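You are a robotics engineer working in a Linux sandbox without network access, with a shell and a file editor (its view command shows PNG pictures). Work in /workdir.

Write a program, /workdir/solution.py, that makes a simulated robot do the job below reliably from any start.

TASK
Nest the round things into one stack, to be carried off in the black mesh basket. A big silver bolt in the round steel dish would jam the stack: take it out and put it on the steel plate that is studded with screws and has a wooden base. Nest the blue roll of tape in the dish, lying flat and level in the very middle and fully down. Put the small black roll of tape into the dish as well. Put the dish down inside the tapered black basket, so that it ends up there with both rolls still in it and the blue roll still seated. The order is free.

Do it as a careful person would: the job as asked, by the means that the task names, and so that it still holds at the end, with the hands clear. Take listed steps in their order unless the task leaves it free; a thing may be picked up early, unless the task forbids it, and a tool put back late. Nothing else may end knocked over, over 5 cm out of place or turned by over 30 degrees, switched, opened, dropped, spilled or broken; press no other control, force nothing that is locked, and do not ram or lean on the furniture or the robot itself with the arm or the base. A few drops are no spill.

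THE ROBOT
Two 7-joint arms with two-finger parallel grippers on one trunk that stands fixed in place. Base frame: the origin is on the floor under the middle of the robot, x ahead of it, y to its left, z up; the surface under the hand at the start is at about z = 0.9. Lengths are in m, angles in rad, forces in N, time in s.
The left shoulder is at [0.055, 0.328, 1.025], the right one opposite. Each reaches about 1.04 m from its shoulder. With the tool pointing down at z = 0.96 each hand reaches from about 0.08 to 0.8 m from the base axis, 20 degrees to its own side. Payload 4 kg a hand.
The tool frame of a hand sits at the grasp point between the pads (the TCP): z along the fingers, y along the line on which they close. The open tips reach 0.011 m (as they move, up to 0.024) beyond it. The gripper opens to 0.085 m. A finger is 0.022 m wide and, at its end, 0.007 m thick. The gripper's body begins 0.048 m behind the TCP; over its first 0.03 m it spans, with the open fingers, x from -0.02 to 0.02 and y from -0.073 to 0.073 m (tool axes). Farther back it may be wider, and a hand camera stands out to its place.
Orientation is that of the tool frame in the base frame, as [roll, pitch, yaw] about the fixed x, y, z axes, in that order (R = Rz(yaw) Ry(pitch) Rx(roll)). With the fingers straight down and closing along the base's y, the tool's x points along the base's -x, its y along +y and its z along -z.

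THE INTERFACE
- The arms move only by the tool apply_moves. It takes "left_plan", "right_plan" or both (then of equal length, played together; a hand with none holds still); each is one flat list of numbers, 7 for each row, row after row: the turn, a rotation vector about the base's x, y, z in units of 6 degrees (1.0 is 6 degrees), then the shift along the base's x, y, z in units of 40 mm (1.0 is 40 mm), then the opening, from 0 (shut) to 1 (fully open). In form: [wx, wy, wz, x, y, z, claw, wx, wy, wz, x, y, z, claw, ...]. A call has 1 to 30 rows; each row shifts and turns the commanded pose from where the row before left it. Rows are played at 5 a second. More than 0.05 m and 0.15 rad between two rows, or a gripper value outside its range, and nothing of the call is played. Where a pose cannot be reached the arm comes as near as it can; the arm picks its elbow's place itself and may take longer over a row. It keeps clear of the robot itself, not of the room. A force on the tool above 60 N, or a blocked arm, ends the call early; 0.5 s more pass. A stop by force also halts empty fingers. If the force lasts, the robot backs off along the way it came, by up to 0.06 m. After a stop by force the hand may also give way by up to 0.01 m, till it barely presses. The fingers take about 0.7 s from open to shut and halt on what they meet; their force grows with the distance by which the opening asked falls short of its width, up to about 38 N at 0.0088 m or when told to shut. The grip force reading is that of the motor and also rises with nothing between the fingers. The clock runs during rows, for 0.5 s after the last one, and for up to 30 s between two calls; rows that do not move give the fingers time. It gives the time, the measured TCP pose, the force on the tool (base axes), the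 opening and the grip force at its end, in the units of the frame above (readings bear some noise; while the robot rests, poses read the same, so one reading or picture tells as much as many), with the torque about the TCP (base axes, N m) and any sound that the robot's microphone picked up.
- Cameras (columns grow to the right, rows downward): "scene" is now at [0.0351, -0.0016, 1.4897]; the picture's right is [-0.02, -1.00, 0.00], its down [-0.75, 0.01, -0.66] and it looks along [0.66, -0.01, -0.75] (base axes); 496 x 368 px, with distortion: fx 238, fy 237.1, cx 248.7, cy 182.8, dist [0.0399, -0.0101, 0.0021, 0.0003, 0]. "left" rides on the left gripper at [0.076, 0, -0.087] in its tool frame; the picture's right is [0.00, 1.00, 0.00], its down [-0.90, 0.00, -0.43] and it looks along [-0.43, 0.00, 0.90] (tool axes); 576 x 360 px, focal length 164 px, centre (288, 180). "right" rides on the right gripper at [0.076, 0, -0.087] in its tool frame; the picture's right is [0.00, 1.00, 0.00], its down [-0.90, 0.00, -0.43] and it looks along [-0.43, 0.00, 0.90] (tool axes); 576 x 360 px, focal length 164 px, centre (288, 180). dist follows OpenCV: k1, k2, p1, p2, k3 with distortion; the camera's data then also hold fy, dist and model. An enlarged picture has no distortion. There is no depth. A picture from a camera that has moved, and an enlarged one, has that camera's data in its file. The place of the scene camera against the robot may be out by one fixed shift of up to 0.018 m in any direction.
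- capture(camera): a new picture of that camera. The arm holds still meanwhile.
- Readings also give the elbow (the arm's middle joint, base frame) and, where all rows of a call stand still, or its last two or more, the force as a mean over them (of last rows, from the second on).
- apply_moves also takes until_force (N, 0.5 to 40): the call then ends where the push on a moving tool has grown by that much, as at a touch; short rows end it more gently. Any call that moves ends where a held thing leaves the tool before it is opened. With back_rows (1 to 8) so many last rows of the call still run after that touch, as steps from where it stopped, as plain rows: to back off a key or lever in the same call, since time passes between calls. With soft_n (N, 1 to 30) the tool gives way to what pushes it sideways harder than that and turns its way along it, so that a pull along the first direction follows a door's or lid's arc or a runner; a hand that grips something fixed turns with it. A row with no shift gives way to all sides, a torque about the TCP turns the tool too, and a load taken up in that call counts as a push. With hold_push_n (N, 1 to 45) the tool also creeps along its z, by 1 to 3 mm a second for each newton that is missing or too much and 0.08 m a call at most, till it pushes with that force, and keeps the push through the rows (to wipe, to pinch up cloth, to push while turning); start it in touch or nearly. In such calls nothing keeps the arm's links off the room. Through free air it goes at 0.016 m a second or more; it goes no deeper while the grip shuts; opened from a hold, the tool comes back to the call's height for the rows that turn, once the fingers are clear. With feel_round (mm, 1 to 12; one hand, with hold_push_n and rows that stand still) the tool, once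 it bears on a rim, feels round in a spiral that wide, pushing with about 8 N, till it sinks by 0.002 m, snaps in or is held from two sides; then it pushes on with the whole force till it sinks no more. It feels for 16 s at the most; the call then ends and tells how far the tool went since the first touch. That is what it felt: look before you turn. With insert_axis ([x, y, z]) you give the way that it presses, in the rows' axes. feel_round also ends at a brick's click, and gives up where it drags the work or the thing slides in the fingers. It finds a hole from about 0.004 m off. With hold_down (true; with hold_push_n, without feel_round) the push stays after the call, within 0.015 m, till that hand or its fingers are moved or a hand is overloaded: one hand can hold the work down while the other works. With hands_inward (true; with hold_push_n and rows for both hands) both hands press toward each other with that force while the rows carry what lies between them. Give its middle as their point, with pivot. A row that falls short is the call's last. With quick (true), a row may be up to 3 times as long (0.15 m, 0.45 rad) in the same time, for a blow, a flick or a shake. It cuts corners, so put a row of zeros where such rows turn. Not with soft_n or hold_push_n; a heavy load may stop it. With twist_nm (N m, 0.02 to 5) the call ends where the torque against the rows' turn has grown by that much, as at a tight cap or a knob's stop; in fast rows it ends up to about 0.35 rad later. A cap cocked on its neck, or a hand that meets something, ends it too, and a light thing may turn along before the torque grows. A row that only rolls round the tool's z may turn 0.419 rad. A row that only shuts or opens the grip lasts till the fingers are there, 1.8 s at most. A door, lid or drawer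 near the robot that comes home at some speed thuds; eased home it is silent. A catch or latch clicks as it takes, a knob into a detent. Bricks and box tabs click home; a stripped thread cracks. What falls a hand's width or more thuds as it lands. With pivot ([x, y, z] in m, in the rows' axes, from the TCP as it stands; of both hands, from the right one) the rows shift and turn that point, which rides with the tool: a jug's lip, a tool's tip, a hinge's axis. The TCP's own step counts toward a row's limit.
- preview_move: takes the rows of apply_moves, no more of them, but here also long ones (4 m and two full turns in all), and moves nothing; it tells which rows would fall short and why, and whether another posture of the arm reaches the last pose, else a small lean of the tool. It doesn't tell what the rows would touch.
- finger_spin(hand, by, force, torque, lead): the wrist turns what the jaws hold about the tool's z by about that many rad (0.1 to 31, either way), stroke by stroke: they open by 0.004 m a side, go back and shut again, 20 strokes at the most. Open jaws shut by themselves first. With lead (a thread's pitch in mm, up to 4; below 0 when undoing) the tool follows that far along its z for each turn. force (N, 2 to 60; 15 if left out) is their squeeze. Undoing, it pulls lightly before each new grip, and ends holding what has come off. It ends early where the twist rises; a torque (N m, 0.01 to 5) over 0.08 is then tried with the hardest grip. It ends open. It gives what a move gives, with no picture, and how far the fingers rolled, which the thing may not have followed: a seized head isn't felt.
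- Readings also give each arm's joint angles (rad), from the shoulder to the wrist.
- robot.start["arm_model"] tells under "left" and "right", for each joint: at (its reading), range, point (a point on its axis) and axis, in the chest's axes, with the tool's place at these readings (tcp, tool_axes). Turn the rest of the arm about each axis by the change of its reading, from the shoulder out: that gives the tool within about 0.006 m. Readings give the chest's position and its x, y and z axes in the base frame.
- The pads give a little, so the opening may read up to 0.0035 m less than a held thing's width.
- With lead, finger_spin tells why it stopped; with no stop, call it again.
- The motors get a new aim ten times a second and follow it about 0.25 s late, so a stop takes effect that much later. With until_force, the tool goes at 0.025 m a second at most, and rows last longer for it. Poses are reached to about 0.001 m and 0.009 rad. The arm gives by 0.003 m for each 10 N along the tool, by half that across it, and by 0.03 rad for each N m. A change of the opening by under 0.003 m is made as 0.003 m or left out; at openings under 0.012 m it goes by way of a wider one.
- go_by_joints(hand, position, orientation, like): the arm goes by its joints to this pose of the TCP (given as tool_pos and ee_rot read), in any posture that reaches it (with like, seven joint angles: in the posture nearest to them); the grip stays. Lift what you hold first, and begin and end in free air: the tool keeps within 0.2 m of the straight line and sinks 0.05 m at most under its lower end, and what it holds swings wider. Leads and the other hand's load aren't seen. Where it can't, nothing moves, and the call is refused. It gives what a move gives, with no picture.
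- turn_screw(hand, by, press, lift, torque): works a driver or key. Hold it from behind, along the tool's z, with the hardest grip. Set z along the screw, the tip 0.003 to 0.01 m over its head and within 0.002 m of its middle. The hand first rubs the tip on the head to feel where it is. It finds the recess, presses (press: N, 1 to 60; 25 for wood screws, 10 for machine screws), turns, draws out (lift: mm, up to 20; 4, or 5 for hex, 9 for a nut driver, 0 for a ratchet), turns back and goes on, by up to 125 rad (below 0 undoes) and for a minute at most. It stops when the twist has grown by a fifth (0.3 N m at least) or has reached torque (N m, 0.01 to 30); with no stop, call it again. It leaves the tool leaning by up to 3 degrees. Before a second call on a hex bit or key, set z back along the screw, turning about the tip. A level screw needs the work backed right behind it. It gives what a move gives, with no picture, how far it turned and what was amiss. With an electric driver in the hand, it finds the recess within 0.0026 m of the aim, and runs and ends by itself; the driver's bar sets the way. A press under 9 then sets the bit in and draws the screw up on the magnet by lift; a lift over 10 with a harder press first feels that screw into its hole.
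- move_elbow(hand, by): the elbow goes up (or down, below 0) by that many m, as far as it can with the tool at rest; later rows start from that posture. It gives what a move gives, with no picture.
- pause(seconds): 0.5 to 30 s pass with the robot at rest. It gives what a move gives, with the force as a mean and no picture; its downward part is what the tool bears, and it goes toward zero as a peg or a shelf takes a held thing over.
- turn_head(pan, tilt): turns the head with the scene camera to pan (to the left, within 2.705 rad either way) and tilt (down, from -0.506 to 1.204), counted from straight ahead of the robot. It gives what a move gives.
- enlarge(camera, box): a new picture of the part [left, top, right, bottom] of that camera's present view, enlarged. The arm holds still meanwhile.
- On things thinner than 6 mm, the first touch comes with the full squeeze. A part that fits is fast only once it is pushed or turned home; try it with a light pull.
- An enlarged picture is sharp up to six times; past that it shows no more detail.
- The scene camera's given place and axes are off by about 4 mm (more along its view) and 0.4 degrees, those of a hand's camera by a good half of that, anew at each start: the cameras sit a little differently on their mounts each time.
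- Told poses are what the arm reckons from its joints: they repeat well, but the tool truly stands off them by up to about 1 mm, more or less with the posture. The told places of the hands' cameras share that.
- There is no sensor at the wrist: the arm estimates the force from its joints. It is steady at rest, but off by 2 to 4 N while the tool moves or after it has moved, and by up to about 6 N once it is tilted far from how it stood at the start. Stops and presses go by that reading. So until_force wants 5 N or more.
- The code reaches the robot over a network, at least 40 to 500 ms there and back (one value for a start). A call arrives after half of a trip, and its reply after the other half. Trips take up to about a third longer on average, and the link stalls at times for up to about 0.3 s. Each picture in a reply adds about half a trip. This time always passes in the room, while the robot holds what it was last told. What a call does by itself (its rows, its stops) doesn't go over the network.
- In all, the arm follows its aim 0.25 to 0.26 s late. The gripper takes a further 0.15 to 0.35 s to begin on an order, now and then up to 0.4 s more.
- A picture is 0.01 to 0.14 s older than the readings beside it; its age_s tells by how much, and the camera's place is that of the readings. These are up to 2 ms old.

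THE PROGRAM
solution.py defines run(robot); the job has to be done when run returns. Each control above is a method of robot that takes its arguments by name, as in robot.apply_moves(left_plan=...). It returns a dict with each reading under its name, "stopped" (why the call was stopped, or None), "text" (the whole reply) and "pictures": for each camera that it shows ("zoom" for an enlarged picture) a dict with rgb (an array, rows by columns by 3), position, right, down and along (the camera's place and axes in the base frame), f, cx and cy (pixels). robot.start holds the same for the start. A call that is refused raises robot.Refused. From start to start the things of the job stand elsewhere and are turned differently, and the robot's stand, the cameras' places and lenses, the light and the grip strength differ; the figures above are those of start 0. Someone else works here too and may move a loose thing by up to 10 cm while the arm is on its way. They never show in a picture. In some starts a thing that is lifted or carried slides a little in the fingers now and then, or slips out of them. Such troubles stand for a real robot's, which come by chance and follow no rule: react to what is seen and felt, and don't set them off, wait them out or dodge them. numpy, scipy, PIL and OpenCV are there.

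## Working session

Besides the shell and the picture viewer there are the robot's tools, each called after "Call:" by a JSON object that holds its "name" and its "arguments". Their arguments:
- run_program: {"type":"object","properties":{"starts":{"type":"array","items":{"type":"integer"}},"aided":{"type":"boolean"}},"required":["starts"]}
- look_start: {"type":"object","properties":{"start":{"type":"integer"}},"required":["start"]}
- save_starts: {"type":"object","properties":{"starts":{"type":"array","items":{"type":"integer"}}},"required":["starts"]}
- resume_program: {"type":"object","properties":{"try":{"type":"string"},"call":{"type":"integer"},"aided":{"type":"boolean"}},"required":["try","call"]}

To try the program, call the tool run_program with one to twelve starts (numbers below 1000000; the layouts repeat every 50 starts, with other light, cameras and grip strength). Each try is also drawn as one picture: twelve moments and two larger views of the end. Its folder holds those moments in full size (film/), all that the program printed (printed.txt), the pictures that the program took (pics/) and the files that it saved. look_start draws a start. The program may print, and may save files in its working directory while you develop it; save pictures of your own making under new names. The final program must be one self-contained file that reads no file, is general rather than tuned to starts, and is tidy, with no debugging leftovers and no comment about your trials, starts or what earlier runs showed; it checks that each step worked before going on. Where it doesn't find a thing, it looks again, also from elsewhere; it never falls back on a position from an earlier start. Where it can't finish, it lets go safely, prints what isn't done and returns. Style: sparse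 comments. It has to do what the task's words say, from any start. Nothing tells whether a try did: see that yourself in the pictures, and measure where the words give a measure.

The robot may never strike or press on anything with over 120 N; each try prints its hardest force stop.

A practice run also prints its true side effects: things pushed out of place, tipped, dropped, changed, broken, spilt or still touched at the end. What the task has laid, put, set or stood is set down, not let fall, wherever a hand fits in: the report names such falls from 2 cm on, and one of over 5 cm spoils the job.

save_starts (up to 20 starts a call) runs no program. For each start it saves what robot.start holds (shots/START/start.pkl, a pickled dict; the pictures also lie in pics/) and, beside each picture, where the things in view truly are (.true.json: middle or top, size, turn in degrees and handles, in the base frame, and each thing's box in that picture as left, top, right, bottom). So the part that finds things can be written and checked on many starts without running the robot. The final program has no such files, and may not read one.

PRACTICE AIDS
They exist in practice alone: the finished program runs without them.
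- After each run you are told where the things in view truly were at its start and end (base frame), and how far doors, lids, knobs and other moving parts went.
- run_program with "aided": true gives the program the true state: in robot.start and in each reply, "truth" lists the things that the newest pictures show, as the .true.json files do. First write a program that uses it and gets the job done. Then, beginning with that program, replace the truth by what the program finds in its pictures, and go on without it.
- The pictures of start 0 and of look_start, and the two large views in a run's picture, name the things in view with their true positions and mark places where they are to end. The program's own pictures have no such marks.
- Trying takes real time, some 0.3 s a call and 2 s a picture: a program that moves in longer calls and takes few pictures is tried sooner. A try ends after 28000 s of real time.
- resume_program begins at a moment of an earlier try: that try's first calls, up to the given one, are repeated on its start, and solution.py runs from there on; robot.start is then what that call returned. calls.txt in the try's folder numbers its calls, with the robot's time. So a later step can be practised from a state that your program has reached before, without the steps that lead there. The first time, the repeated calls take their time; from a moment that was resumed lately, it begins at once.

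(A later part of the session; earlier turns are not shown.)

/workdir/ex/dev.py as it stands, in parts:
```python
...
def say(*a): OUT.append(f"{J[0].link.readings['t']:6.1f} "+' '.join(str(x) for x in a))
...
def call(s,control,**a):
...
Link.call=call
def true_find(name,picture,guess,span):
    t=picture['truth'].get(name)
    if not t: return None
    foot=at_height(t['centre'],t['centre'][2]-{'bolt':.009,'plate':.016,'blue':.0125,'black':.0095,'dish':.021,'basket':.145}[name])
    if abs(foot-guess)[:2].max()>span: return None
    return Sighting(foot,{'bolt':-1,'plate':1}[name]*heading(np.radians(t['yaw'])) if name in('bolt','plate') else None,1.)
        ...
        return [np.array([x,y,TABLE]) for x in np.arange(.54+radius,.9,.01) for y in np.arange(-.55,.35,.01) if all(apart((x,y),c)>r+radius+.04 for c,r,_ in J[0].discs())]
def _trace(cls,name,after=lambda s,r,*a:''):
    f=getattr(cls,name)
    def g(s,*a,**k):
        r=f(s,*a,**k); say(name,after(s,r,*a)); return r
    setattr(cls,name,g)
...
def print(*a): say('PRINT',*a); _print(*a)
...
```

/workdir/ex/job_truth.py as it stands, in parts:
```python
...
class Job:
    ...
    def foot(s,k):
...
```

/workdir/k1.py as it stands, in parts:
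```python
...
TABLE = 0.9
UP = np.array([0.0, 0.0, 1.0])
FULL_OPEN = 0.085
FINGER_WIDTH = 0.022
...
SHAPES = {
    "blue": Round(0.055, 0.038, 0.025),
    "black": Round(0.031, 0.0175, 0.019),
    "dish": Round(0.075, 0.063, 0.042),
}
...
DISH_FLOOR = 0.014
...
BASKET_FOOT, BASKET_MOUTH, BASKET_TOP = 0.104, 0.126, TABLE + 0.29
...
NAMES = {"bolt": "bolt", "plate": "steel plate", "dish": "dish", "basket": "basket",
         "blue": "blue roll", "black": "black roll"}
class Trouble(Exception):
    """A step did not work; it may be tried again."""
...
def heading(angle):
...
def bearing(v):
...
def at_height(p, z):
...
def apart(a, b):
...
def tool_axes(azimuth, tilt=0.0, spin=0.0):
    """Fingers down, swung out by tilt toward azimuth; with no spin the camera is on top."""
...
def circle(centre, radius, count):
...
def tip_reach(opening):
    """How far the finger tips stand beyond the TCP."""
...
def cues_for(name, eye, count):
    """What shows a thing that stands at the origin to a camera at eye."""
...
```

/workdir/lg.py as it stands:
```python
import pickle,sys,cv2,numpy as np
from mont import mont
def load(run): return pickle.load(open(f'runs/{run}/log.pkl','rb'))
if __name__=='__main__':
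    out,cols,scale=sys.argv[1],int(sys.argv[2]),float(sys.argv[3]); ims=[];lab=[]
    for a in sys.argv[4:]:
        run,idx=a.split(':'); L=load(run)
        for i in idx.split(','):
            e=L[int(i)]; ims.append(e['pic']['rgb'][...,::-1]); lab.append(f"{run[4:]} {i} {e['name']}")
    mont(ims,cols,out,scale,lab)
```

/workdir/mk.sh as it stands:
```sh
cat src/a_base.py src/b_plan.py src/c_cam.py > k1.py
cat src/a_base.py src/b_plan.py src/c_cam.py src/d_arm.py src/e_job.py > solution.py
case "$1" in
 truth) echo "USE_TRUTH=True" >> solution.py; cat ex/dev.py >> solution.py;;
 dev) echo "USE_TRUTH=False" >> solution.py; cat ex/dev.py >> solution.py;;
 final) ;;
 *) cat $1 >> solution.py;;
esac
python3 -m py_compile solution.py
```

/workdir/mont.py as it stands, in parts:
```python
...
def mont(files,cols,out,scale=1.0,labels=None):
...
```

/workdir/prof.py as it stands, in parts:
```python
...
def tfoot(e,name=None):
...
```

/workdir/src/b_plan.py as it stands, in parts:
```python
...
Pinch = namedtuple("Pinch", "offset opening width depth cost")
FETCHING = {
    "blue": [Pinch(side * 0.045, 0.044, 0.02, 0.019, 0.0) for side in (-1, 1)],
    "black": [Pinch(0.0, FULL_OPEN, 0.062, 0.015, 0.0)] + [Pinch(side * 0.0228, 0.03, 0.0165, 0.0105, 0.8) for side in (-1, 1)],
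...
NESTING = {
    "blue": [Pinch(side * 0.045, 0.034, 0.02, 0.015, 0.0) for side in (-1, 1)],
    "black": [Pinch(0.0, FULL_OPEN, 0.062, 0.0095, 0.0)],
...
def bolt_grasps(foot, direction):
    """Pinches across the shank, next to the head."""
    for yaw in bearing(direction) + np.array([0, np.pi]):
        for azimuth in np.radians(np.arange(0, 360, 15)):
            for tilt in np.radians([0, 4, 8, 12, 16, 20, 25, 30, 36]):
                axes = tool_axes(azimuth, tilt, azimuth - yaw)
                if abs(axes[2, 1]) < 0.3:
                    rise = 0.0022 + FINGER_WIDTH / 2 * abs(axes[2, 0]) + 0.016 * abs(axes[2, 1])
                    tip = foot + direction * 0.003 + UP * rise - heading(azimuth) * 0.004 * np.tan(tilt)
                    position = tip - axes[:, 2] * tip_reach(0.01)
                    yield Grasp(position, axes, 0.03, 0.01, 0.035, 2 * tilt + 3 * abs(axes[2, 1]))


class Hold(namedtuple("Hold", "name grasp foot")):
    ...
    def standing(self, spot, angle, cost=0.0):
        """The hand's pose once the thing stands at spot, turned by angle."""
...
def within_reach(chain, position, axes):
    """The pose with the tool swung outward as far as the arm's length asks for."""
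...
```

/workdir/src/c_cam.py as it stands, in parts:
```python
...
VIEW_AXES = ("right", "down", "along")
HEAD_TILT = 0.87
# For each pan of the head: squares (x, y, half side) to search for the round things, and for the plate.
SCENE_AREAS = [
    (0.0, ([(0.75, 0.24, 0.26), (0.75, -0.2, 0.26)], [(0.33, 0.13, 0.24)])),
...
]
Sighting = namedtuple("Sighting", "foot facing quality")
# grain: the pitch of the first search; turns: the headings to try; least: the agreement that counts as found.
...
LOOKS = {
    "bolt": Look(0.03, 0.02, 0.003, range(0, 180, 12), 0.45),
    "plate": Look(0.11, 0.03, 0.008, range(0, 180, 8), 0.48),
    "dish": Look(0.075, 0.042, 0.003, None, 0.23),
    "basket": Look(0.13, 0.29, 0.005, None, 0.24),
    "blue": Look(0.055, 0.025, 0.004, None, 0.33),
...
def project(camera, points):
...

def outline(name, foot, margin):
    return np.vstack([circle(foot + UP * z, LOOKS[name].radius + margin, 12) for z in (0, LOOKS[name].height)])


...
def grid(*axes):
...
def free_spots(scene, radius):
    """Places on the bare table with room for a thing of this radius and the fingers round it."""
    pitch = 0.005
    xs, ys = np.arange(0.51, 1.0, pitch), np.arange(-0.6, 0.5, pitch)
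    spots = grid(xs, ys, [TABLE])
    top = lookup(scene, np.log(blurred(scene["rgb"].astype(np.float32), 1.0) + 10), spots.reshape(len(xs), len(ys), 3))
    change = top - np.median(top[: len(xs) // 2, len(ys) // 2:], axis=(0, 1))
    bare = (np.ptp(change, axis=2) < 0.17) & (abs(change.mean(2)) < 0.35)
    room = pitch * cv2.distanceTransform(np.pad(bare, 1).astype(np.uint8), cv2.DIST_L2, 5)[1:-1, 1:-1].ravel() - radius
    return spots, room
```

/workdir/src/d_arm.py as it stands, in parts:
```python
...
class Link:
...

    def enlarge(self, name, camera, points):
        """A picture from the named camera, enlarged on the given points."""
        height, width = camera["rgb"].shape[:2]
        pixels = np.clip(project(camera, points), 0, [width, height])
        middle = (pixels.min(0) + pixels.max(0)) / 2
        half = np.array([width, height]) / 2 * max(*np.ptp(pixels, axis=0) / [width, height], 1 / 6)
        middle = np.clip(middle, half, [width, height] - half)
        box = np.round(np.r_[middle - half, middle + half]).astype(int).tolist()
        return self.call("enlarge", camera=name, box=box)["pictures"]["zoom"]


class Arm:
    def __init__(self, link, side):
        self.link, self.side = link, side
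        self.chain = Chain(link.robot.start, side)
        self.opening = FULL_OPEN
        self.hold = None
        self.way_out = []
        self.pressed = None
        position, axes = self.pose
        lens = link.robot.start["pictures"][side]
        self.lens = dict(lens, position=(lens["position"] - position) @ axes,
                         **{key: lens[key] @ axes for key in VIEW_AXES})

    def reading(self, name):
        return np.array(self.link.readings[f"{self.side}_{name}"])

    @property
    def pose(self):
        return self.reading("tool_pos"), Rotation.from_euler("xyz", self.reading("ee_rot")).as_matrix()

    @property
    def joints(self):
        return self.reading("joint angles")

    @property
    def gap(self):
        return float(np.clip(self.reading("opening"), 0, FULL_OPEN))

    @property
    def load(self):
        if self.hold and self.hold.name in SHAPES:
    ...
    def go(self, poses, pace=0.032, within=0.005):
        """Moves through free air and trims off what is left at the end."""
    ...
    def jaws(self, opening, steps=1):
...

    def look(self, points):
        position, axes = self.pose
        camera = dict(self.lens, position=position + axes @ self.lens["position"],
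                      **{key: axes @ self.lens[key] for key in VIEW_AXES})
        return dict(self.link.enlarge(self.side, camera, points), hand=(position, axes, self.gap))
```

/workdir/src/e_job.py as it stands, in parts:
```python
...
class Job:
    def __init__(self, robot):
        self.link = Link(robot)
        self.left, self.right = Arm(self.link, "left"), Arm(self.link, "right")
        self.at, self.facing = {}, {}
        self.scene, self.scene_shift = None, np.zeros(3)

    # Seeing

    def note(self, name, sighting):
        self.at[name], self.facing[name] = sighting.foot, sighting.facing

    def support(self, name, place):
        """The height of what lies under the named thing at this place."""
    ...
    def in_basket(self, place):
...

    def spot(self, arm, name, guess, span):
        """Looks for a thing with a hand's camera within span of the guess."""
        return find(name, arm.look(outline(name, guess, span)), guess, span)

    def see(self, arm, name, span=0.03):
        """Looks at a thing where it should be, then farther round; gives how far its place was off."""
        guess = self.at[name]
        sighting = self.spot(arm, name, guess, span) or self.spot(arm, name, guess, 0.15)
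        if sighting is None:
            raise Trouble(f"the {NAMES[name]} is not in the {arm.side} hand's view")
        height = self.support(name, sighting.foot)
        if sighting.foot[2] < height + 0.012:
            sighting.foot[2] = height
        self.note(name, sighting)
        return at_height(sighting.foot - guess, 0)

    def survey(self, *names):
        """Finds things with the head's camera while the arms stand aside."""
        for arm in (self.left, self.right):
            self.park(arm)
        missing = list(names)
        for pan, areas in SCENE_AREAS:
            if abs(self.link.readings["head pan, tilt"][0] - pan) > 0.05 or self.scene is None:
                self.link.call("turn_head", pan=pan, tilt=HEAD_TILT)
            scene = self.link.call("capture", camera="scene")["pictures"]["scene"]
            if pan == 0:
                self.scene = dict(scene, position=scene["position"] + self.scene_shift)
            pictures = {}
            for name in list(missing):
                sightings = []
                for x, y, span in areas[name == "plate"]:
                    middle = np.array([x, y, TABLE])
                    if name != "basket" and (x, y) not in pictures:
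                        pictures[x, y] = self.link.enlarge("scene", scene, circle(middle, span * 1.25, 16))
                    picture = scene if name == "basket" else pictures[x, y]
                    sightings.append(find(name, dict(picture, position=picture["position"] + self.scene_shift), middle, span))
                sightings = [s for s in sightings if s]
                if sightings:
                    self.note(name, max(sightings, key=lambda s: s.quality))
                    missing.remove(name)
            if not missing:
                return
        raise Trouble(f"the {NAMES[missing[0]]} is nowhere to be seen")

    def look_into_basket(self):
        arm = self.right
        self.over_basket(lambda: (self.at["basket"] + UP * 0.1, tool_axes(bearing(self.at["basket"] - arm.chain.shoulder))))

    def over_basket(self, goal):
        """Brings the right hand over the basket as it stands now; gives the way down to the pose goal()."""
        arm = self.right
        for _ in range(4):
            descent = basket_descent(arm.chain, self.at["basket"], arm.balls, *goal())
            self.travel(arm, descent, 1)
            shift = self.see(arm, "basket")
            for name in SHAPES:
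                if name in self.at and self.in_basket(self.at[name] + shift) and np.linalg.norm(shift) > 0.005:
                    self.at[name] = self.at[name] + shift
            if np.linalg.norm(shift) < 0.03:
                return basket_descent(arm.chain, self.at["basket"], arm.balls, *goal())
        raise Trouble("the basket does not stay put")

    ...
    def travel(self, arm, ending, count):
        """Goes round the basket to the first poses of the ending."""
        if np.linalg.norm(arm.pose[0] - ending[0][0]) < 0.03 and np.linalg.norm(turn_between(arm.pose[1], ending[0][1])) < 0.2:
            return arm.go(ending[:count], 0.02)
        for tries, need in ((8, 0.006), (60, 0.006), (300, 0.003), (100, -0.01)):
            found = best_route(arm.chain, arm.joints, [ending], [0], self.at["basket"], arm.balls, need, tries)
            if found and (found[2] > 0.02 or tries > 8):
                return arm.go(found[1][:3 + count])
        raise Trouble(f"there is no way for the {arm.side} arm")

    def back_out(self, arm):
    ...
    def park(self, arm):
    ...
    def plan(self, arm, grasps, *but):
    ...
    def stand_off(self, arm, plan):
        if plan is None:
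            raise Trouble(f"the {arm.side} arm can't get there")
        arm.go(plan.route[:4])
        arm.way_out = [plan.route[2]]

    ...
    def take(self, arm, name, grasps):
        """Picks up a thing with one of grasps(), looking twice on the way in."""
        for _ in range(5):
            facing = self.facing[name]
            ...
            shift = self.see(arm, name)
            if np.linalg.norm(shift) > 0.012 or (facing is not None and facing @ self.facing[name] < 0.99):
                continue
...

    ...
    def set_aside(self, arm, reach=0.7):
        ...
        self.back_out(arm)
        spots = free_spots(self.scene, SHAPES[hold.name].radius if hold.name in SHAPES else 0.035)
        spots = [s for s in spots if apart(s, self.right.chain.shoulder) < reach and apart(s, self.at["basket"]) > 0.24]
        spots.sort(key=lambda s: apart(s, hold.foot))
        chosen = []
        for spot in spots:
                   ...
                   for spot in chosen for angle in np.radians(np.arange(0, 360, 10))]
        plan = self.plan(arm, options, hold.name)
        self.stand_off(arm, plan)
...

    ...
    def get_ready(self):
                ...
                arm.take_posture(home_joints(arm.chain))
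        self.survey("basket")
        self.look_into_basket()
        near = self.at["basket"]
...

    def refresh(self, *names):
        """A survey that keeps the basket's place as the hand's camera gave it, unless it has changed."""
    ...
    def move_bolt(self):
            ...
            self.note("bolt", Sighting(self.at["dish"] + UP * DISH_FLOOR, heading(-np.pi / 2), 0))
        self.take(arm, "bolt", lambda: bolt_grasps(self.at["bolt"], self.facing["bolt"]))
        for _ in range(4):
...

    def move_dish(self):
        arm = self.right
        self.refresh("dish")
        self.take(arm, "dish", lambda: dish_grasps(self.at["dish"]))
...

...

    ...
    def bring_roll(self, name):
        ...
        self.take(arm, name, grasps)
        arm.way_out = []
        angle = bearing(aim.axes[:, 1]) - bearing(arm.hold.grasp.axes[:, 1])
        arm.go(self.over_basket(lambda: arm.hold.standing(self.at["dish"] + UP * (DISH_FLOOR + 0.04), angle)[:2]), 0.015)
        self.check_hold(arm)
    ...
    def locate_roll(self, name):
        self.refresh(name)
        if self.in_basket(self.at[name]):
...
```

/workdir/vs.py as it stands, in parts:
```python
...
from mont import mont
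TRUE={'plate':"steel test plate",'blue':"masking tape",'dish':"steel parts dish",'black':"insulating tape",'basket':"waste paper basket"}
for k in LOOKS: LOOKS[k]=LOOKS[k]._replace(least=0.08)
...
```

View /workdir/v/a.png

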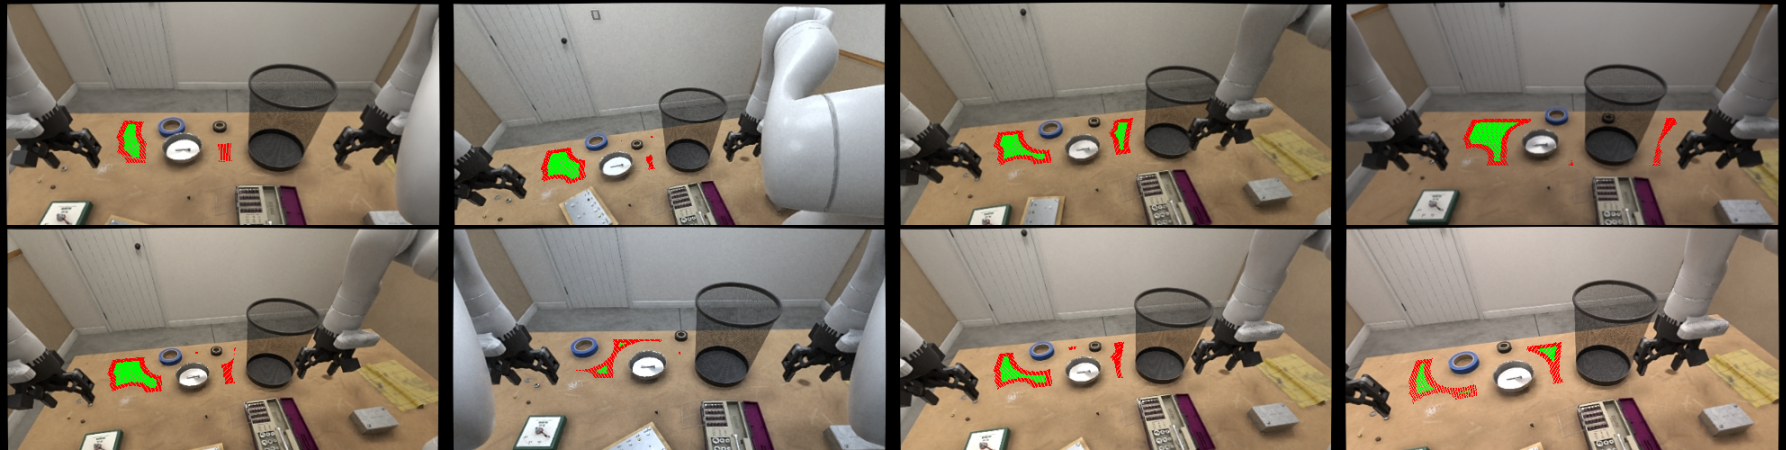

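```bash
cd /workdir && cp src/e_job.py ex/e_job_v1.py && python3 - <<'E'
s=open('src/d_arm.py').read()
s=s.replace('''    def enlarge(self, name, camera, points):
        """A picture from the named camera, enlarged on the given points."""
        height, width = camera["rgb"].shape[:2]
        pixels = np.clip(project(camera, points), 0, [width, height])
        middle = (pixels.min(0) + pixels.max(0)) / 2
        half = np.array([width, height]) / 2 * max(*np.ptp(pixels, axis=0) / [width, height], 1 / 6)
        middle = np.clip(middle, half, [width, height] - half)
        box = np.round(np.r_[middle - half, middle + half]).astype(int).tolist()
        return self.call("enlarge", camera=name, box=box)["pictures"]["zoom"]
''','''    def enlarge(self, name, pixels=None):
        """A picture without distortion from the named camera, enlarged on the given pixels."""
        size = np.array(self.robot.start["pictures"][name]["rgb"].shape[1::-1])
        pixels = np.clip([[0, 0], size] if pixels is None else pixels, 0, size)
        half = size / 2 * max(*np.ptp(pixels, axis=0) / size, 1 / 6)
        middle = np.clip((pixels.min(0) + pixels.max(0)) / 2, half, size - half)
        box = np.round(np.r_[middle - half, middle + half]).astype(int).tolist()
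        return self.call("enlarge", camera=name, box=box)["pictures"]["zoom"]
''')
s=s.replace('''        position, axes = self.pose
        lens = link.robot.start["pictures"][side]
        self.lens = dict(lens, position=(lens["position"] - position) @ axes,
                         **{key: lens[key] @ axes for key in VIEW_AXES})
''','''        self.lens = seen_from(link.robot.start["pictures"][side], *self.pose)
        self.lens_error = np.zeros(3)
''')
s=s[:s.index("    def look(self")]+'''    def calibrate(self):
        """Learns from the open fingers how the camera sits on its mount."""
        self.jaws(FULL_OPEN)
        picture = self.link.enlarge(self.side, project(self.lens, grid([-0.02, 0.02], [-0.055, 0.055], [-0.03, 0.02])))
        sighting = find("fingers", seen_from(picture, *self.pose), np.zeros(3), 0.012)
        if sighting:
            self.lens_error = sighting.foot

    def look(self, points):
        position, axes = self.pose
        picture = self.link.enlarge(self.side, project(self.lens, (points - position) @ axes + self.lens_error))
        return shifted(picture, -axes @ self.lens_error)


'''
s=s.replace('''    @property
    def load(self):''','''    @property
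    def tip_height(self):
        position, axes = self.pose
        return position[2] + axes[2, 2] * tip_reach(self.gap) - abs(axes[2, 0]) * FINGER_WIDTH / 2

    @property
    def load(self):''')
open('src/d_arm.py','w').write(s)
s=open('src/c_cam.py').read()
s=s.replace('''def outline(''','''def shifted(camera, shift):
    return dict(camera, position=camera["position"] + shift)


def seen_from(camera, position, axes):
    return dict(camera, position=(camera["position"] - position) @ axes, **{key: camera[key] @ axes for key in VIEW_AXES})


def outline(''')
s=s.replace('''    """Places on the bare table with room for a thing of this radius and the fingers round it."""''','''    """Places on the table, and how much bare room each leaves round a thing of this radius."""''')
open('src/c_cam.py','w').write(s)
s=open('src/b_plan.py').read()
s=s.replace('"""Pinches across the shank, next to the head."""','"""Pinches across the middle of the shank."""').replace("foot + direction * 0.003 + UP * rise","foot + UP * rise")
s=s.replace('Pinch(side * 0.045, 0.034, 0.02, 0.015, 0.0)','Pinch(side * 0.046, 0.038, 0.02, 0.015, 0.0)').replace('Pinch(side * 0.045, 0.044','Pinch(side * 0.046, 0.044')
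open('src/b_plan.py','w').write(s)

s=open('src/e_job.py').read()
old=s[s.index("    def spot(self"):s.index("    def look_into_basket")]
new='''    def spot(self, arm, name, guess, span):
        """Looks for a thing with a hand's camera, enlarged on the span round the guess."""
        return find(name, arm.look(outline(name, guess, span)), guess, span + 0.03)

    def spot_near(self, arm, name, guess):
        if name != "bolt":
            return self.spot(arm, name, guess, 0.13)
        # The thread shows only in strong enlargements.
        for place in guess + grid([0, 0.09, -0.09], [0, 0.09, -0.09], [0]):
            sighting = self.spot(arm, name, at_height(place, self.support(name, place)), 0.04)
            if sighting:
                return sighting
        return None

    def see(self, arm, name, span=0.03):
        """Looks at a thing where it should be, then farther round; gives how far its place was off."""
        guess = self.at[name]
        sighting = self.spot(arm, name, guess, span) or self.spot_near(arm, name, guess)
        if sighting is None:
            self.missed[name].append(guess)
            raise Trouble(f"the {NAMES[name]} is not in the {arm.side} hand's view")
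        self.note(name, sighting, 0.007)
        return at_height(sighting.foot - guess, 0)

    def survey(self, name, views=SCENE_VIEWS):
        """Looks for a thing with the head's camera while the arms stand aside."""
        for arm in (self.left, self.right):
            self.park(arm)
        for pan, areas in views:
            if abs(np.subtract(self.link.readings["head pan, tilt"], [pan, HEAD_TILT])).max() > 0.02:
                self.link.call("turn_head", pan=pan, tilt=HEAD_TILT)
                self.scene = None
            if name == "basket" or self.scene is None:
                self.scene = shifted(self.link.enlarge("scene"), self.scene_shift)
            for x, y, span in areas[name == "plate"]:
                middle, picture = np.array([x, y, TABLE]), self.scene
                if name != "basket":
                    pixels = project(self.scene, circle(middle, span * 1.25, 16))
                    picture = shifted(self.link.enlarge("scene", pixels), self.scene_shift)
                sighting = find(name, picture, middle, span)
                if sighting and all(apart(sighting.foot, place) > 0.03 for place in self.missed[name]):
                    return sighting
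        return None

    def scout(self, name, places):
        """Looks for a thing with a hand's camera from above these places."""
        for place in places:
            arm = self.left if place[1] > self.at["basket"][1] + 0.15 else self.right
            self.park(self.right if arm is self.left else self.left)
            if self.in_basket(place):
                self.look_into_basket()
            else:
                azimuth = bearing(place - arm.chain.shoulder)
                height = BASKET_TOP + 0.06 if apart(place, self.at["basket"]) < 0.27 else TABLE + 0.19
                position = at_height(place - heading(azimuth) * 0.07, height)
                self.back_out(arm)
                self.travel(arm, [within_reach(arm.chain, position, tool_axes(azimuth))], 1)
            sighting = self.spot_near(arm, name, at_height(place, self.support(name, place)))
            if sighting:
                return sighting
        return None

    def locate(self, name):
        """Finds a thing anew, from wherever it can be seen."""
        self.locate_basket()
        last = [self.at[name]] if name in self.at else []
        if name == "bolt":
            sighting = self.scout(name, last + list(np.linspace(self.at["dish"], self.at["plate"], 3)))
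        else:
            inside = last and self.in_basket(last[0]) and self.scout(name, last)
            sighting = inside or self.survey(name, SCENE_VIEWS[:1])
            sighting = sighting or self.scout(name, last + [self.at["basket"], self.at["basket"] + [0.18, 0, 0]])
            sighting = sighting or self.survey(name, SCENE_VIEWS[1:]) or self.scout(name, SCOUTING)
        if sighting is None:
            self.missed[name].clear()
            raise Trouble(f"the {NAMES[name]} is nowhere to be seen")
        self.note(name, sighting, 0.012)

    def locate_basket(self):
        """Keeps the basket's place as the hand's camera gave it, unless it has clearly changed."""
        sighting = self.survey("basket")
        if sighting is None:
            self.missed["basket"].clear()
            raise Trouble("the basket is nowhere to be seen")
        if "basket" not in self.at:
            self.note("basket", sighting, np.inf)
        elif apart(sighting.foot, self.at["basket"]) > 0.012:
            self.shift_basket(at_height(sighting.foot - self.at["basket"], 0))
        return sighting.foot

    def shift_basket(self, shift):
        for name in [name for name, place in self.at.items() if self.in_basket(place)]:
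            self.at[name] = self.at[name] + shift

'''
s=s.replace(old,new)
s=s.replace('''        self.at[name], self.facing[name] = sighting.foot, sighting.facing
''','''        """Takes the thing to lie on what is under it, unless it is seen higher than that by more than slack."""
        height = self.support(name, sighting.foot)
        aloft = sighting.facing is None and sighting.foot[2] > height + slack
        self.at[name] = sighting.foot if aloft else at_height(sighting.foot, height)
        self.facing[name] = sighting.facing
''').replace("def note(self, name, sighting):","def note(self, name, sighting, slack):")
s=s.replace('''        self.at, self.facing = {}, {}
''','''        self.at, self.facing = {}, {}
        self.missed = {name: [] for name in NAMES}
''')
s=s.replace('''            shift = self.see(arm, "basket")
            for name in SHAPES:
                if name in self.at and self.in_basket(self.at[name] + shift) and np.linalg.norm(shift) > 0.005:
                    self.at[name] = self.at[name] + shift
''','''            before = self.at["basket"]
            shift = self.see(arm, "basket")
            if np.linalg.norm(shift) > 0.005:
                self.at["basket"] = before
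                self.shift_basket(shift)
''')
s=s.replace('''        """Goes round the basket to the first poses of the ending."""
''','''        """Goes round the basket to the first poses of the ending."""
        arm.way_out = []
''')
s=s.replace('''        arm.go(plan.route[:4])
''','''        arm.way_out = []
        arm.go(plan.route[:4])
''')
s=s.replace("facing @ self.facing[name] < 0.99","abs(facing @ self.facing[name]) < 0.99")
old=s[s.index("        spots = free_spots("):s.index("        chosen = []")]
s=s.replace(old,'''        spots, room = free_spots(self.scene, LOOKS[hold.name].radius)
        beyond = np.linalg.norm((spots - self.right.chain.shoulder)[:, :2], axis=1) - reach
        crowded = np.maximum(0.035 - room, 0) + np.maximum(0.24 - np.linalg.norm(spots - self.at["basket"], axis=1), 0)
        prices = np.linalg.norm(spots - hold.foot, axis=1) + 20 * (crowded + np.maximum(beyond, 0))
''')
old=s[s.index("        chosen = []"):s.index("        plan = self.plan(arm, options, hold.name)")]
s=s.replace(old,'''        prices[room < 0.01] = np.inf
        options = []
        for _ in range(5):
            best = prices.argmin()
            if np.isfinite(prices[best]):
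                options += [hold.standing(spots[best], a, 3 * prices[best]) for a in np.radians(np.arange(0, 360, 10))]
            prices[np.linalg.norm(spots - spots[best], axis=1) < 0.06] = np.inf
''')
old=s[s.index('        self.survey("basket")\n        self.look_into'):s.index("        self.take(arm, \"bolt\"")]
s=s.replace(old,'''            arm.calibrate()
        self.locate_basket()
        self.look_into_basket()
        near = self.at["basket"]
        error = near - self.locate_basket()
        if np.linalg.norm(error) > 0.045:
            raise Trouble("the basket has been moved")
        self.scene_shift += error
        self.at["basket"] = near

    def move_bolt(self):
        arm = self.left
        self.locate("plate")
        self.locate("dish")
        if "bolt" in self.at:
            self.locate("bolt")
        else:
            self.at["bolt"], self.facing["bolt"] = self.at["dish"] + UP * DISH_FLOOR, heading(np.pi / 2)
''')
s=s.replace('self.refresh("dish")','self.locate("dish")').replace("self.refresh(name)","self.locate(name)")
s=s.replace("        arm.way_out = []\n        angle = bearing(aim","        angle = bearing(aim")
open('src/e_job.py','w').write(s)
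s=open('src/c_cam.py').read()
s=s.replace("SCENE_AREAS","SCENE_VIEWS").replace('Sighting = namedtuple','SCOUTING = [np.array([x, y, TABLE]) for x, y in ((0.8, 0.1), (0.75, 0.35), (0.45, 0.25), (0.42, 0.0), (0.4, -0.3), (0.7, -0.55))]\nSighting = namedtuple')
open('src/c_cam.py','w').write(s)

s=open('ex/dev.py').read()
old=s[s.index("def true_find"):s.index("def _trace")]
new='''_look=Arm.look
def look(s,points): return dict(_look(s,points),hand=(*s.pose,s.gap),side=s.side,held=s.hold and s.hold.name,lens_error=s.lens_error)
Arm.look=look
HH={'bolt':.009,'plate':.016,'blue':.0125,'black':.0095,'dish':.021,'basket':.145}
_find=find
def find(name,picture,guess,span):
    s=_find(name,picture,guess,span); t=picture['truth'].get(name); H='hand' in picture
    LOG.append(dict(name=name,pic=picture,guess=np.array(guess),span=span-.03*H,held=picture.get('held'),known={k:np.array(v) for k,v in J[0].at.items()},found=s and (s.foot.copy(),s.facing,s.quality),t=J[0].link.readings['t']))
    if s or H: say('find',len(LOG)-1,name,'H' if H else 'S',s and s.foot,s and round(s.quality,2),*(['| err',(s.foot+UP*HH[name]-t['centre']).round(4)*1e3 if s else t['centre'],t['tilt']] if t else []))
    return s
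'''
s=s.replace(old,new)
s=s.replace("'black':\"insulating tape\"","'black':\"insulating tape\"")
open('ex/dev.py','w').write(s)
E
sed -i 's/SCENE_AREAS/SCENE_VIEWS/' vs.py; sh mk.sh dev; sed -n '/def get_ready/,/def move_dish/p' src/e_job.py
```

```text
    def get_ready(self):
        for arm in (self.left, self.right):
            if abs(arm.joints - home_joints(arm.chain)).max() > 0.5 and "basket" not in self.at:
                position, axes = arm.pose
                arm.go([(at_height(home_pose(arm.chain)[0] * [0.85, 0.8, 1], max(position[2], TABLE + 0.25)), axes)])
                arm.take_posture(home_joints(arm.chain))
            arm.calibrate()
        self.locate_basket()
        self.look_into_basket()
        near = self.at["basket"]
        error = near - self.locate_basket()
        if np.linalg.norm(error) > 0.045:
            raise Trouble("the basket has been moved")
        self.scene_shift += error
        self.at["basket"] = near

    def move_bolt(self):
        arm = self.left
        self.locate("plate")
        self.locate("dish")
        if "bolt" in self.at:
            self.locate("bolt")
        else:
            self.at["bolt"], self.facing["bolt"] = self.at["dish"] + UP * DISH_FLOOR, heading(np.pi / 2)
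        self.take(arm, "bolt", lambda: bolt_grasps(self.at["bolt"], self.facing["bolt"]))
        for _ in range(4):
            angle = bearing(self.facing["plate"]) - bearing(self.facing["bolt"])
            options = [arm.hold.standing(at_height(self.at["plate"], PLATE_TOP), angle + flip) for flip in (0, np.pi)]
            plan, lane = self.plan(arm, options), self.facing["plate"]
            self.stand_off(arm, plan)
            if np.linalg.norm(self.see(arm, "plate")) < 0.004 and abs(lane @ self.facing["plate"]) > 0.997:
                break
        else:
            raise Trouble("the plate does not stay put")
        self.set_down(arm, plan, 0.021)
        self.see(arm, "bolt", 0.015)
        if not self.on_plate(self.at["bolt"]):
            raise Trouble("the bolt is not on the plate")

    def move_dish(self):
```

```bash
cd /workdir && python3 - <<'E'
s=open('src/e_job.py').read()
s=s.replace('''            for x, y, span in areas[name == "plate"]:
''','''            sightings = []
            for x, y, span in areas[name == "plate"]:
''').replace('''                sighting = find(name, picture, middle, span)
                if sighting and all(apart(sighting.foot, place) > 0.03 for place in self.missed[name]):
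                    return sighting
''','''                sightings.append(find(name, picture, middle, span))
            sightings = [s for s in sightings if s and all(apart(s.foot, place) > 0.03 for place in self.missed[name])]
            if sightings:
                return max(sightings, key=lambda s: s.quality)
''')
s=s.replace('''        self.locate_basket()
        self.look_into_basket()
        near''','''        self.locate_basket()
        self.look_into_basket()
        near''')
open('src/e_job.py','w').write(s)
E
sh mk.sh dev
```

```text
(no output)
```

Call:
{"name": "run_program", "arguments": {"starts": [0], "aided": true}}

```text
start 0: the program ran to its end; ended at 423 s after 200 calls; force stops 0; side effects: none; picture: runs/017_start0/film.png
truly, at the start (base frame, m): ten millimetre bolt middle [0.63, 0.14, 0.923], turned 90.0 degrees; steel test plate middle [0.261, 0.236, 0.916], turned 74.0 degrees; masking tape middle [0.775, 0.204, 0.912], turned 178.0 degrees; steel parts dish middle [0.63, 0.14, 0.921], turned 90.0 degrees; insulating tape middle [0.781, -0.004, 0.909], turned 37.0 degrees; waste paper basket middle [0.634, -0.221, 1.045], turned -13.0 degrees; hex socket screw middle [0.3, 0.272, 0.928], turned 74.0 degrees; gauge spindle middle [0.34, 0.459, 0.937], turned to 0.0 degrees (shut 0.0, open 122.0); red peak hand middle [0.334, 0.452, 0.932], turned to 0.0 degrees (shut 0.0, open 124.0); star screw middle [0.292, 0.243, 0.928], turned 74.0 degrees; big hex bolt middle [0.252, 0.301, 0.928], turned 74.0 degrees; back cover screw middle [0.272, -0.452, 0.941], turned 90.0 degrees; purple case lid middle [0.333, -0.228, 0.909], turned to 190.6 degrees (shut 0.0, open 191.0); torque gauge middle [0.34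, 0.46, 0.915], turned 90.0 degrees; slotted screw middle [0.284, 0.214, 0.928], turned 74.0 degrees; middle hex bolt middle [0.236, 0.243, 0.928], turned 74.0 degrees
truly, at the end (base frame, m): ten millimetre bolt middle [0.259, 0.23, 0.939], turned 73.0 degrees; steel test plate middle [0.261, 0.236, 0.916], turned 74.0 degrees; masking tape middle [0.629, -0.231, 0.93], turned -158.0 degrees; steel parts dish middle [0.63, -0.232, 0.925], turned -19.0 degrees; insulating tape middle [0.63, -0.231, 0.927], turned 10.0 degrees; waste paper basket middle [0.632, -0.228, 1.045], turned -13.0 degrees; box cover plate middle [0.3, -0.5, 0.941], turned 90.0 degrees; gauge spindle middle [0.34, 0.459, 0.937], turned to 0.0 degrees (shut 0.0, open 122.0); red peak hand middle [0.334, 0.452, 0.932], turned to 0.0 degrees (shut 0.0, open 124.0); die-cast box middle [0.3, -0.5, 0.92], turned 90.0 degrees; torque gauge middle [0.34, 0.46, 0.915], turned 90.0 degrees; sheared bolt head middle [0.47, 0.565, 0.905], turned 105.0 degrees; ten millimetre nut middle [0.55, 0.565, 0.904], turned 90.0 degrees; lid middle [0.23, -0.82, 1.053], turned 110.0 degrees; ten millimetre washer middle [0.58, 0.615, 0.901], turned 115.0 degrees; yellow rag middle [0.47, -0.76, 0.903], its own corners [[0.615, -0.865, 0.902], [0.58, -0.628, 0.904], [0.327, -0.657, 0.901], [0.359, -0.901, 0.903]], 95% lying open
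truly, parts that move: gauge spindle turns from 0 (shut) to 122 (open) degrees: 0 at the start, 0 to 0 on the way, 0 at the end; red peak hand turns from 0 (shut) to 124 (open) degrees: 0 at the start, 0 to 0 on the way, 0 at the end; purple case lid turns from 0 (shut) to 191 (open) degrees: 190.6 at the start, 190.6 to 190.6 on the way, 190.6 at the end; shaft clip slides from 0 (shut) to 2 (open) mm: -0 at the start, -0 to -0 on the way, -0 at the end; clear bit cover turns from 0 (shut) to 200 (open) degrees: 200 at the start, 200 to 200 on the way, 200 at the end; ratchet collar turns from -24 (shut) to 24 (open) degrees: -0 at the start, -0 to -0 on the way, -0 at the end
Trying again: the left arm was stopped: stopped in row 5 (left hand): the held thing left the tool; the commanded pose is now the measured one
Trying again: the right arm was stopped: stopped in row 7 (right hand): the held thing left the tool; the commanded pose is now the measured one
 289.9 STOP stopped in row 5 (left hand): the held thing left the tool; the commanded p [0.7434, 0.0563, 1.0345] [0.3661, -0.5461, 1.1206]
 364.6 STOP stopped in row 7 (right hand): the held thing left the tool; the commanded  [0.3665, 0.5464, 1.1196] [0.5925, 0.0297, 1.1495]
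```

```bash
cd /workdir && cut -c1-150 runs/017_start0/trace.txt | grep -v "basket S"
```

```text
   9.9 find 0 fingers S [-0.0024 -0.0014 -0.0009] 0.6
  19.9 find 1 fingers S [-0.001   0.0003 -0.0003] 0.65
  26.6 find 4 basket H [ 0.6341 -0.2201  0.901 ] 0.46 | err [0.1 0.9 1. ] 0
  32.2 find 9 plate S [0.2726 0.2331 0.9   ] 0.77 | err [11.6 -2.9  0. ] 0
  32.2 find 12 dish S [0.6432 0.1382 0.9   ] 0.35 | err [13.2 -1.8  0. ] 0
  40.7 stand_off left az 0 tilt 0 o 0.030 price -1.23
  40.7 find 14 bolt H [0.6303 0.1444 0.914 ] 0.78 | err [0.3 4.4 0. ] 0
  43.5 stand_off left az 0 tilt 0 o 0.030 price -1.23
  43.5 find 15 bolt H [0.6303 0.1442 0.914 ] 0.77 | err [0.3 4.2 0. ] 0
  46.3 find 16 bolt H [0.6297 0.1447 0.914 ] 0.72 | err [-0.3  4.7  0. ] 0
  49.1 feel left short -0.0005 F [ 1.4 -1.   3.2] o 0.0304
  50.8 check_hold o 0.0097
  50.8 pinch bolt o 0.0097 38.4
  54.0 check_hold o 0.0097
  58.2 stand_off left az 0 tilt 0 o 0.010 price -1.21
  58.2 find 17 plate H [0.2612 0.2356 0.9   ] 0.62 | err [ 0.2 -0.4  0. ] 0
  60.6 stand_off left az 0 tilt 0 o 0.010 price -1.21
  60.6 find 18 plate H [0.2608 0.2355 0.9   ] 0.61 | err [-0.2 -0.5  0. ] 0
  63.4 check_hold o 0.0097
  66.1 feel left short 0.0016 F [0.2 0.6 4.9] o 0.0097
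  71.9 find 19 bolt H [0.2614 0.2351 0.93  ] 0.47 | err [2.4 5.1 0. ] 0
  79.1 find 22 dish S [0.6432 0.1382 0.9   ] 0.35 | err [13.2 -1.8  0. ] 0
  90.0 stand_off right az 7 tilt 18 o 0.028 price -1.38
  90.0 find 24 dish H [0.6289 0.1406 0.8992] 0.54 | err [-1.1  0.6 -0.8] 0
  92.5 stand_off right az 0 tilt 18 o 0.028 price -1.38
  92.5 find 25 dish H [0.6288 0.1409 0.8995] 0.53 | err [-1.2  0.9 -0.5] 0
  96.6 find 26 dish H [0.6291 0.1409 0.8989] 0.45 | err [-0.9  0.9 -1.1] 0
  99.4 feel right short 0.0002 F [ 2.  -0.1 -0.1] o 0.0279
 101.1 check_hold o 0.0027
 101.1 pinch dish o 0.0027 33.7
 104.3 check_hold o 0.0027
 110.3 find 27 basket H [ 0.6354 -0.2183  0.9034] 0.19 | err [1.4 2.7 3.4] 0
 118.6 check_hold o 0.0027
 122.6 feel right short 0.0128 F [-0.9 -0.4 19.1] o 0.0107
 138.0 find 28 basket H [ 0.6324 -0.227   0.9003] 0.38 | err [0.4 1.  0.3] 0
 138.0 find 29 dish H [ 0.6247 -0.2277  0.9045] 0.45 | err [0.7 1.3 0.5] 0
 143.8 find 32 blue S [0.7865 0.2028 0.9   ] 0.83 | err [11.5 -1.2  0.5] 0
 143.8 nest_grasp 0.046 tilt 3 az 76
 151.7 stand_off left az -8 tilt 15 o 0.044 price -1.16
 151.7 find 34 blue H [0.7758 0.2031 0.9002] 0.77 | err [ 0.8 -0.9  0.7] 0
 155.8 find 35 blue H [0.7756 0.2029 0.8996] 0.74 | err [ 0.6 -1.1  0.1] 0
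 158.5 feel left short -0.0009 F [ 0.4 -0.7  1.8] o 0.0443
 160.3 check_hold o 0.0195
 160.3 pinch blue o 0.0195 38.0
 163.5 check_hold o 0.0191
 170.5 stand_off left az -28 tilt 15 o 0.020 price -0.75
 174.5 check_hold o 0.0191
 177.2 STOP stopped in row 10 (left hand): the force on the tool changed by as much as  [0.6139, 0.1128, 0.9357] [0.3662, -0.5457, 1.1201]
 177.2 feel left short 0.0054 F [1.8 0.2 3.4] o 0.0191
 199.0 stand_off right az 32 tilt 3 o 0.038 price -1.27
 199.0 find 36 blue H [0.5957 0.0725 0.8997] 0.79 | err [0.7 1.5 0.2] 0
 201.7 find 37 blue H [0.5955 0.0722 0.8989] 0.77 | err [ 0.5  1.2 -0.6] 0
 204.2 feel right short -0.0008 F [1.9 0.6 0.9] o 0.0384
 205.8 check_hold o 0.0191
 205.8 pinch blue o 0.0191 37.7
 209.2 check_hold o 0.0191
 215.6 find 38 basket H [ 0.6322 -0.2293  0.8911] 0.3 | err [ 0.2 -1.3 -8.9] 0
 223.3 check_hold o 0.0191
 223.3 find 39 blue H [ 0.6247 -0.2266  0.9563] 0.63 | err [-0.3  1.4 -1.2] 0
 227.6 feel right short 0.0001 F [1.4 1.9 0.4] o 0.0191
 227.6 find 40 dish H [ 0.624  -0.2278  0.9038] 0.35 | err [-0.   1.2 -0.2] 0
 227.6 find 41 blue H [ 0.6253 -0.2277  0.9258] 0.53 | err [ 0.3  1.3 -0.7] 0
 231.5 feel right short 0.0015 F [-0.3  1.3  4.7] o 0.0191
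 235.8 find 42 blue H [ 0.6254 -0.2275  0.9171] 0.6 | err [-0.6  1.5 -0.4] 0
 235.8 find 43 dish H [ 0.6271 -0.2282  0.9037] 0.39 | err [-0.9  1.8 -0.3] 0
 235.8 nest_grasp 0.046 tilt 3 az 60
 239.8 find 44 blue H [ 0.6258 -0.2277  0.9174] 0.61 | err [-0.2  1.3 -0.1] 0
 244.5 feel right short 0.0024 F [-0.8  0.4  4.1] o 0.0283
 246.3 check_hold o 0.0185
 246.3 pinch blue o 0.0185 37.5
 248.1 find 45 dish H [ 0.6281 -0.2284  0.9037] 0.38 | err [ 0.1  1.6 -0.3] 0
 248.1 find 46 blue H [ 0.6259 -0.2266  0.9236] 0.56 | err [-0.1  1.4 -0.9] 0
 251.5 feel right short 0.0029 F [-1.  -0.4  4. ] o 0.0185
 256.8 find 47 blue H [ 0.6296 -0.2302  0.9175] 0.6 | err [0.6 0.8 0. ] 0
 256.8 find 48 dish H [ 0.6305 -0.2309  0.9038] 0.41 | err [ 0.5  1.1 -0.2] 0
 266.7 find 51 black S [ 0.7896 -0.0051  0.9   ] 0.47 | err [ 8.6 -1.1  0.5] 0
 266.7 find 52 black S [ 0.7897 -0.0052  0.9   ] 0.47 | err [ 8.7 -1.2  0.5] 0
 266.7 nest_grasp 0.0 tilt 9 az 4
 276.1 stand_off left az -32 tilt 27 o 0.085 price -1.04
 276.1 find 53 black H [ 0.7812 -0.0056  0.8985] 0.76 | err [ 0.2 -1.6 -1. ] 0
 280.3 find 54 black H [ 0.7807 -0.0058  0.8983] 0.76 | err [-0.3 -1.8 -1.2] 0
 282.8 feel left short -0.0005 F [-0.6 -1.   3.2] o 0.085
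 284.9 check_hold o 0.0611
 284.9 pinch black o 0.0611 38.0
 288.2 check_hold o 0.0611
 289.9 STOP stopped in row 5 (left hand): the held thing left the tool; the commanded p [0.7434, 0.0563, 1.0345] [0.3661, -0.5461, 1.1206]
 289.9 ['heard: thud']
 289.9 PRINT Trying again: the left arm was stopped: stopped in row 5 (left hand): the held thing left the tool; the commanded pose is now the measure
 298.1 find 57 black S [0.7738 0.0353 0.9   ] 0.49 | err [ 8.8 -1.7  0.5] 0
 298.1 find 58 black S [0.7739 0.0352 0.9   ] 0.49 | err [ 8.9 -1.8  0.5] 0
 298.1 nest_grasp 0.0 tilt 9 az 4
 305.0 stand_off left az -28 tilt 21 o 0.085 price -1.10
 305.0 find 59 black H [0.7647 0.0349 0.8985] 0.76 | err [-0.3 -2.1 -1. ] 0
 307.6 find 60 black H [0.7644 0.0351 0.8983] 0.76 | err [-0.6 -1.9 -1.2] 0
 310.2 feel left short -0.0006 F [ 1.7 -1.   4.3] o 0.0848
 312.0 check_hold o 0.0601
 312.0 pinch black o 0.0601 37.7
 315.1 check_hold o 0.0601
 322.2 stand_off left az -38 tilt 21 o 0.062 price -1.17
 324.8 check_hold o 0.0601
 327.1 feel left short 0.0020 F [-1.1  0.7  4.5] o 0.0601
 350.9 stand_off right az 0 tilt 9 o 0.085 price -1.11
 350.9 find 61 black H [0.6717 0.0121 0.8982] 0.73 | err [ 0.7  1.1 -1.3] 0
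 355.2 find 62 black H [0.6717 0.0121 0.8975] 0.69 | err [ 0.7  1.1 -2. ] 0
 357.6 feel right short 0.0007 F [ 2.9 -0.1  0.1] o 0.085
 359.4 check_hold o 0.0615
 359.4 pinch black o 0.0615 38.0
 362.5 check_hold o 0.0615
 364.6 STOP stopped in row 7 (right hand): the held thing left the tool; the commanded  [0.3665, 0.5464, 1.1196] [0.5925, 0.0297, 1.1495]
 364.6 ['heard: thud']
 364.6 PRINT Trying again: the right arm was stopped: stopped in row 7 (right hand): the held thing left the tool; the commanded pose is now the measu
 374.8 find 65 black S [0.641  0.0525 0.9   ] 0.54 | err [11.  -1.5  0.5] 0
 374.8 find 66 black S [0.6413 0.0524 0.9   ] 0.54 | err [11.3 -1.6  0.5] 0
 374.8 nest_grasp 0.0 tilt 9 az 4
 383.7 stand_off right az 40 tilt 9 o 0.085 price -1.22
 383.7 find 67 black H [0.6298 0.0552 0.8987] 0.7 | err [-0.2  1.2 -0.8] 0
 386.3 find 68 black H [0.6295 0.0548 0.8977] 0.69 | err [-0.5  0.8 -1.8] 0
 388.6 feel right short 0.0002 F [1.2 0.3 0.6] o 0.085
 390.4 check_hold o 0.0615
 390.4 pinch black o 0.0615 37.2
 393.4 check_hold o 0.0615
 398.0 find 69 basket H [ 0.6328 -0.2268  0.9005] 0.36 | err [0.8 1.2 0.5] 0
 404.6 check_hold o 0.0615
 404.6 find 70 blue H [ 0.6299 -0.2306  0.922 ] 0.36 | err [0.9 0.4 4.5] 0
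 404.6 find 71 black H [ 0.6306 -0.2317  0.9549] 0.53 | err [ 0.6  0.3 -1.6] 0
 408.8 feel right short 0.0002 F [ 2.2 -1.7  0.7] o 0.0615
 413.7 find 72 black H [ 0.6296 -0.2301  0.9157] 0.7 | err [-0.4  0.9 -1.8] 0
 413.7 find 73 dish H [ 0.6308 -0.2313  0.9038] 0.43 | err [ 0.8  0.7 -0.2] 0
 413.7 find 74 blue H [ 0.6297 -0.2306  0.9171] 0.69 | err [ 0.7  0.4 -0.4] 0
```

```bash
cd /workdir && cat > ov2.py <<'E'
import sys,numpy as np,cv2
from k1 import *
from lg import load
from prof import tfoot
from mont import mont
ims=[]
for a in sys.argv[1:]:
    run,i=a.split(':'); e=load(run)[int(i)]; p=e['pic']; K=4
    f=find('basket',p,e['guess'],e['span']).foot; print(f-tfoot(e))
    im=cv2.resize(p['rgb'][...,::-1],None,fx=K,fy=K,interpolation=cv2.INTER_CUBIC); Q=[]
    for c in cues_for('basket',p['position']-f,48):
        for q in project(p,f+c.points): cv2.circle(im,tuple((q*K).astype(int)),2,(0,0,255),-1); Q.append(q*K)
    lo=np.maximum(np.min(Q,0)-20,0).astype(int); hi=(np.max(Q,0)+20).astype(int); ims.append(im[lo[1]:hi[1],lo[0]:hi[0]])
mont(ims,3,'v/a.png')
E
python3 ov2.py 017_start0:3 016_start2:1 && echo ok
```

```text
[-0.01004696  0.00890665 -0.01152921]
[-0.0201601   0.01430048 -0.00496347]
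ok
```

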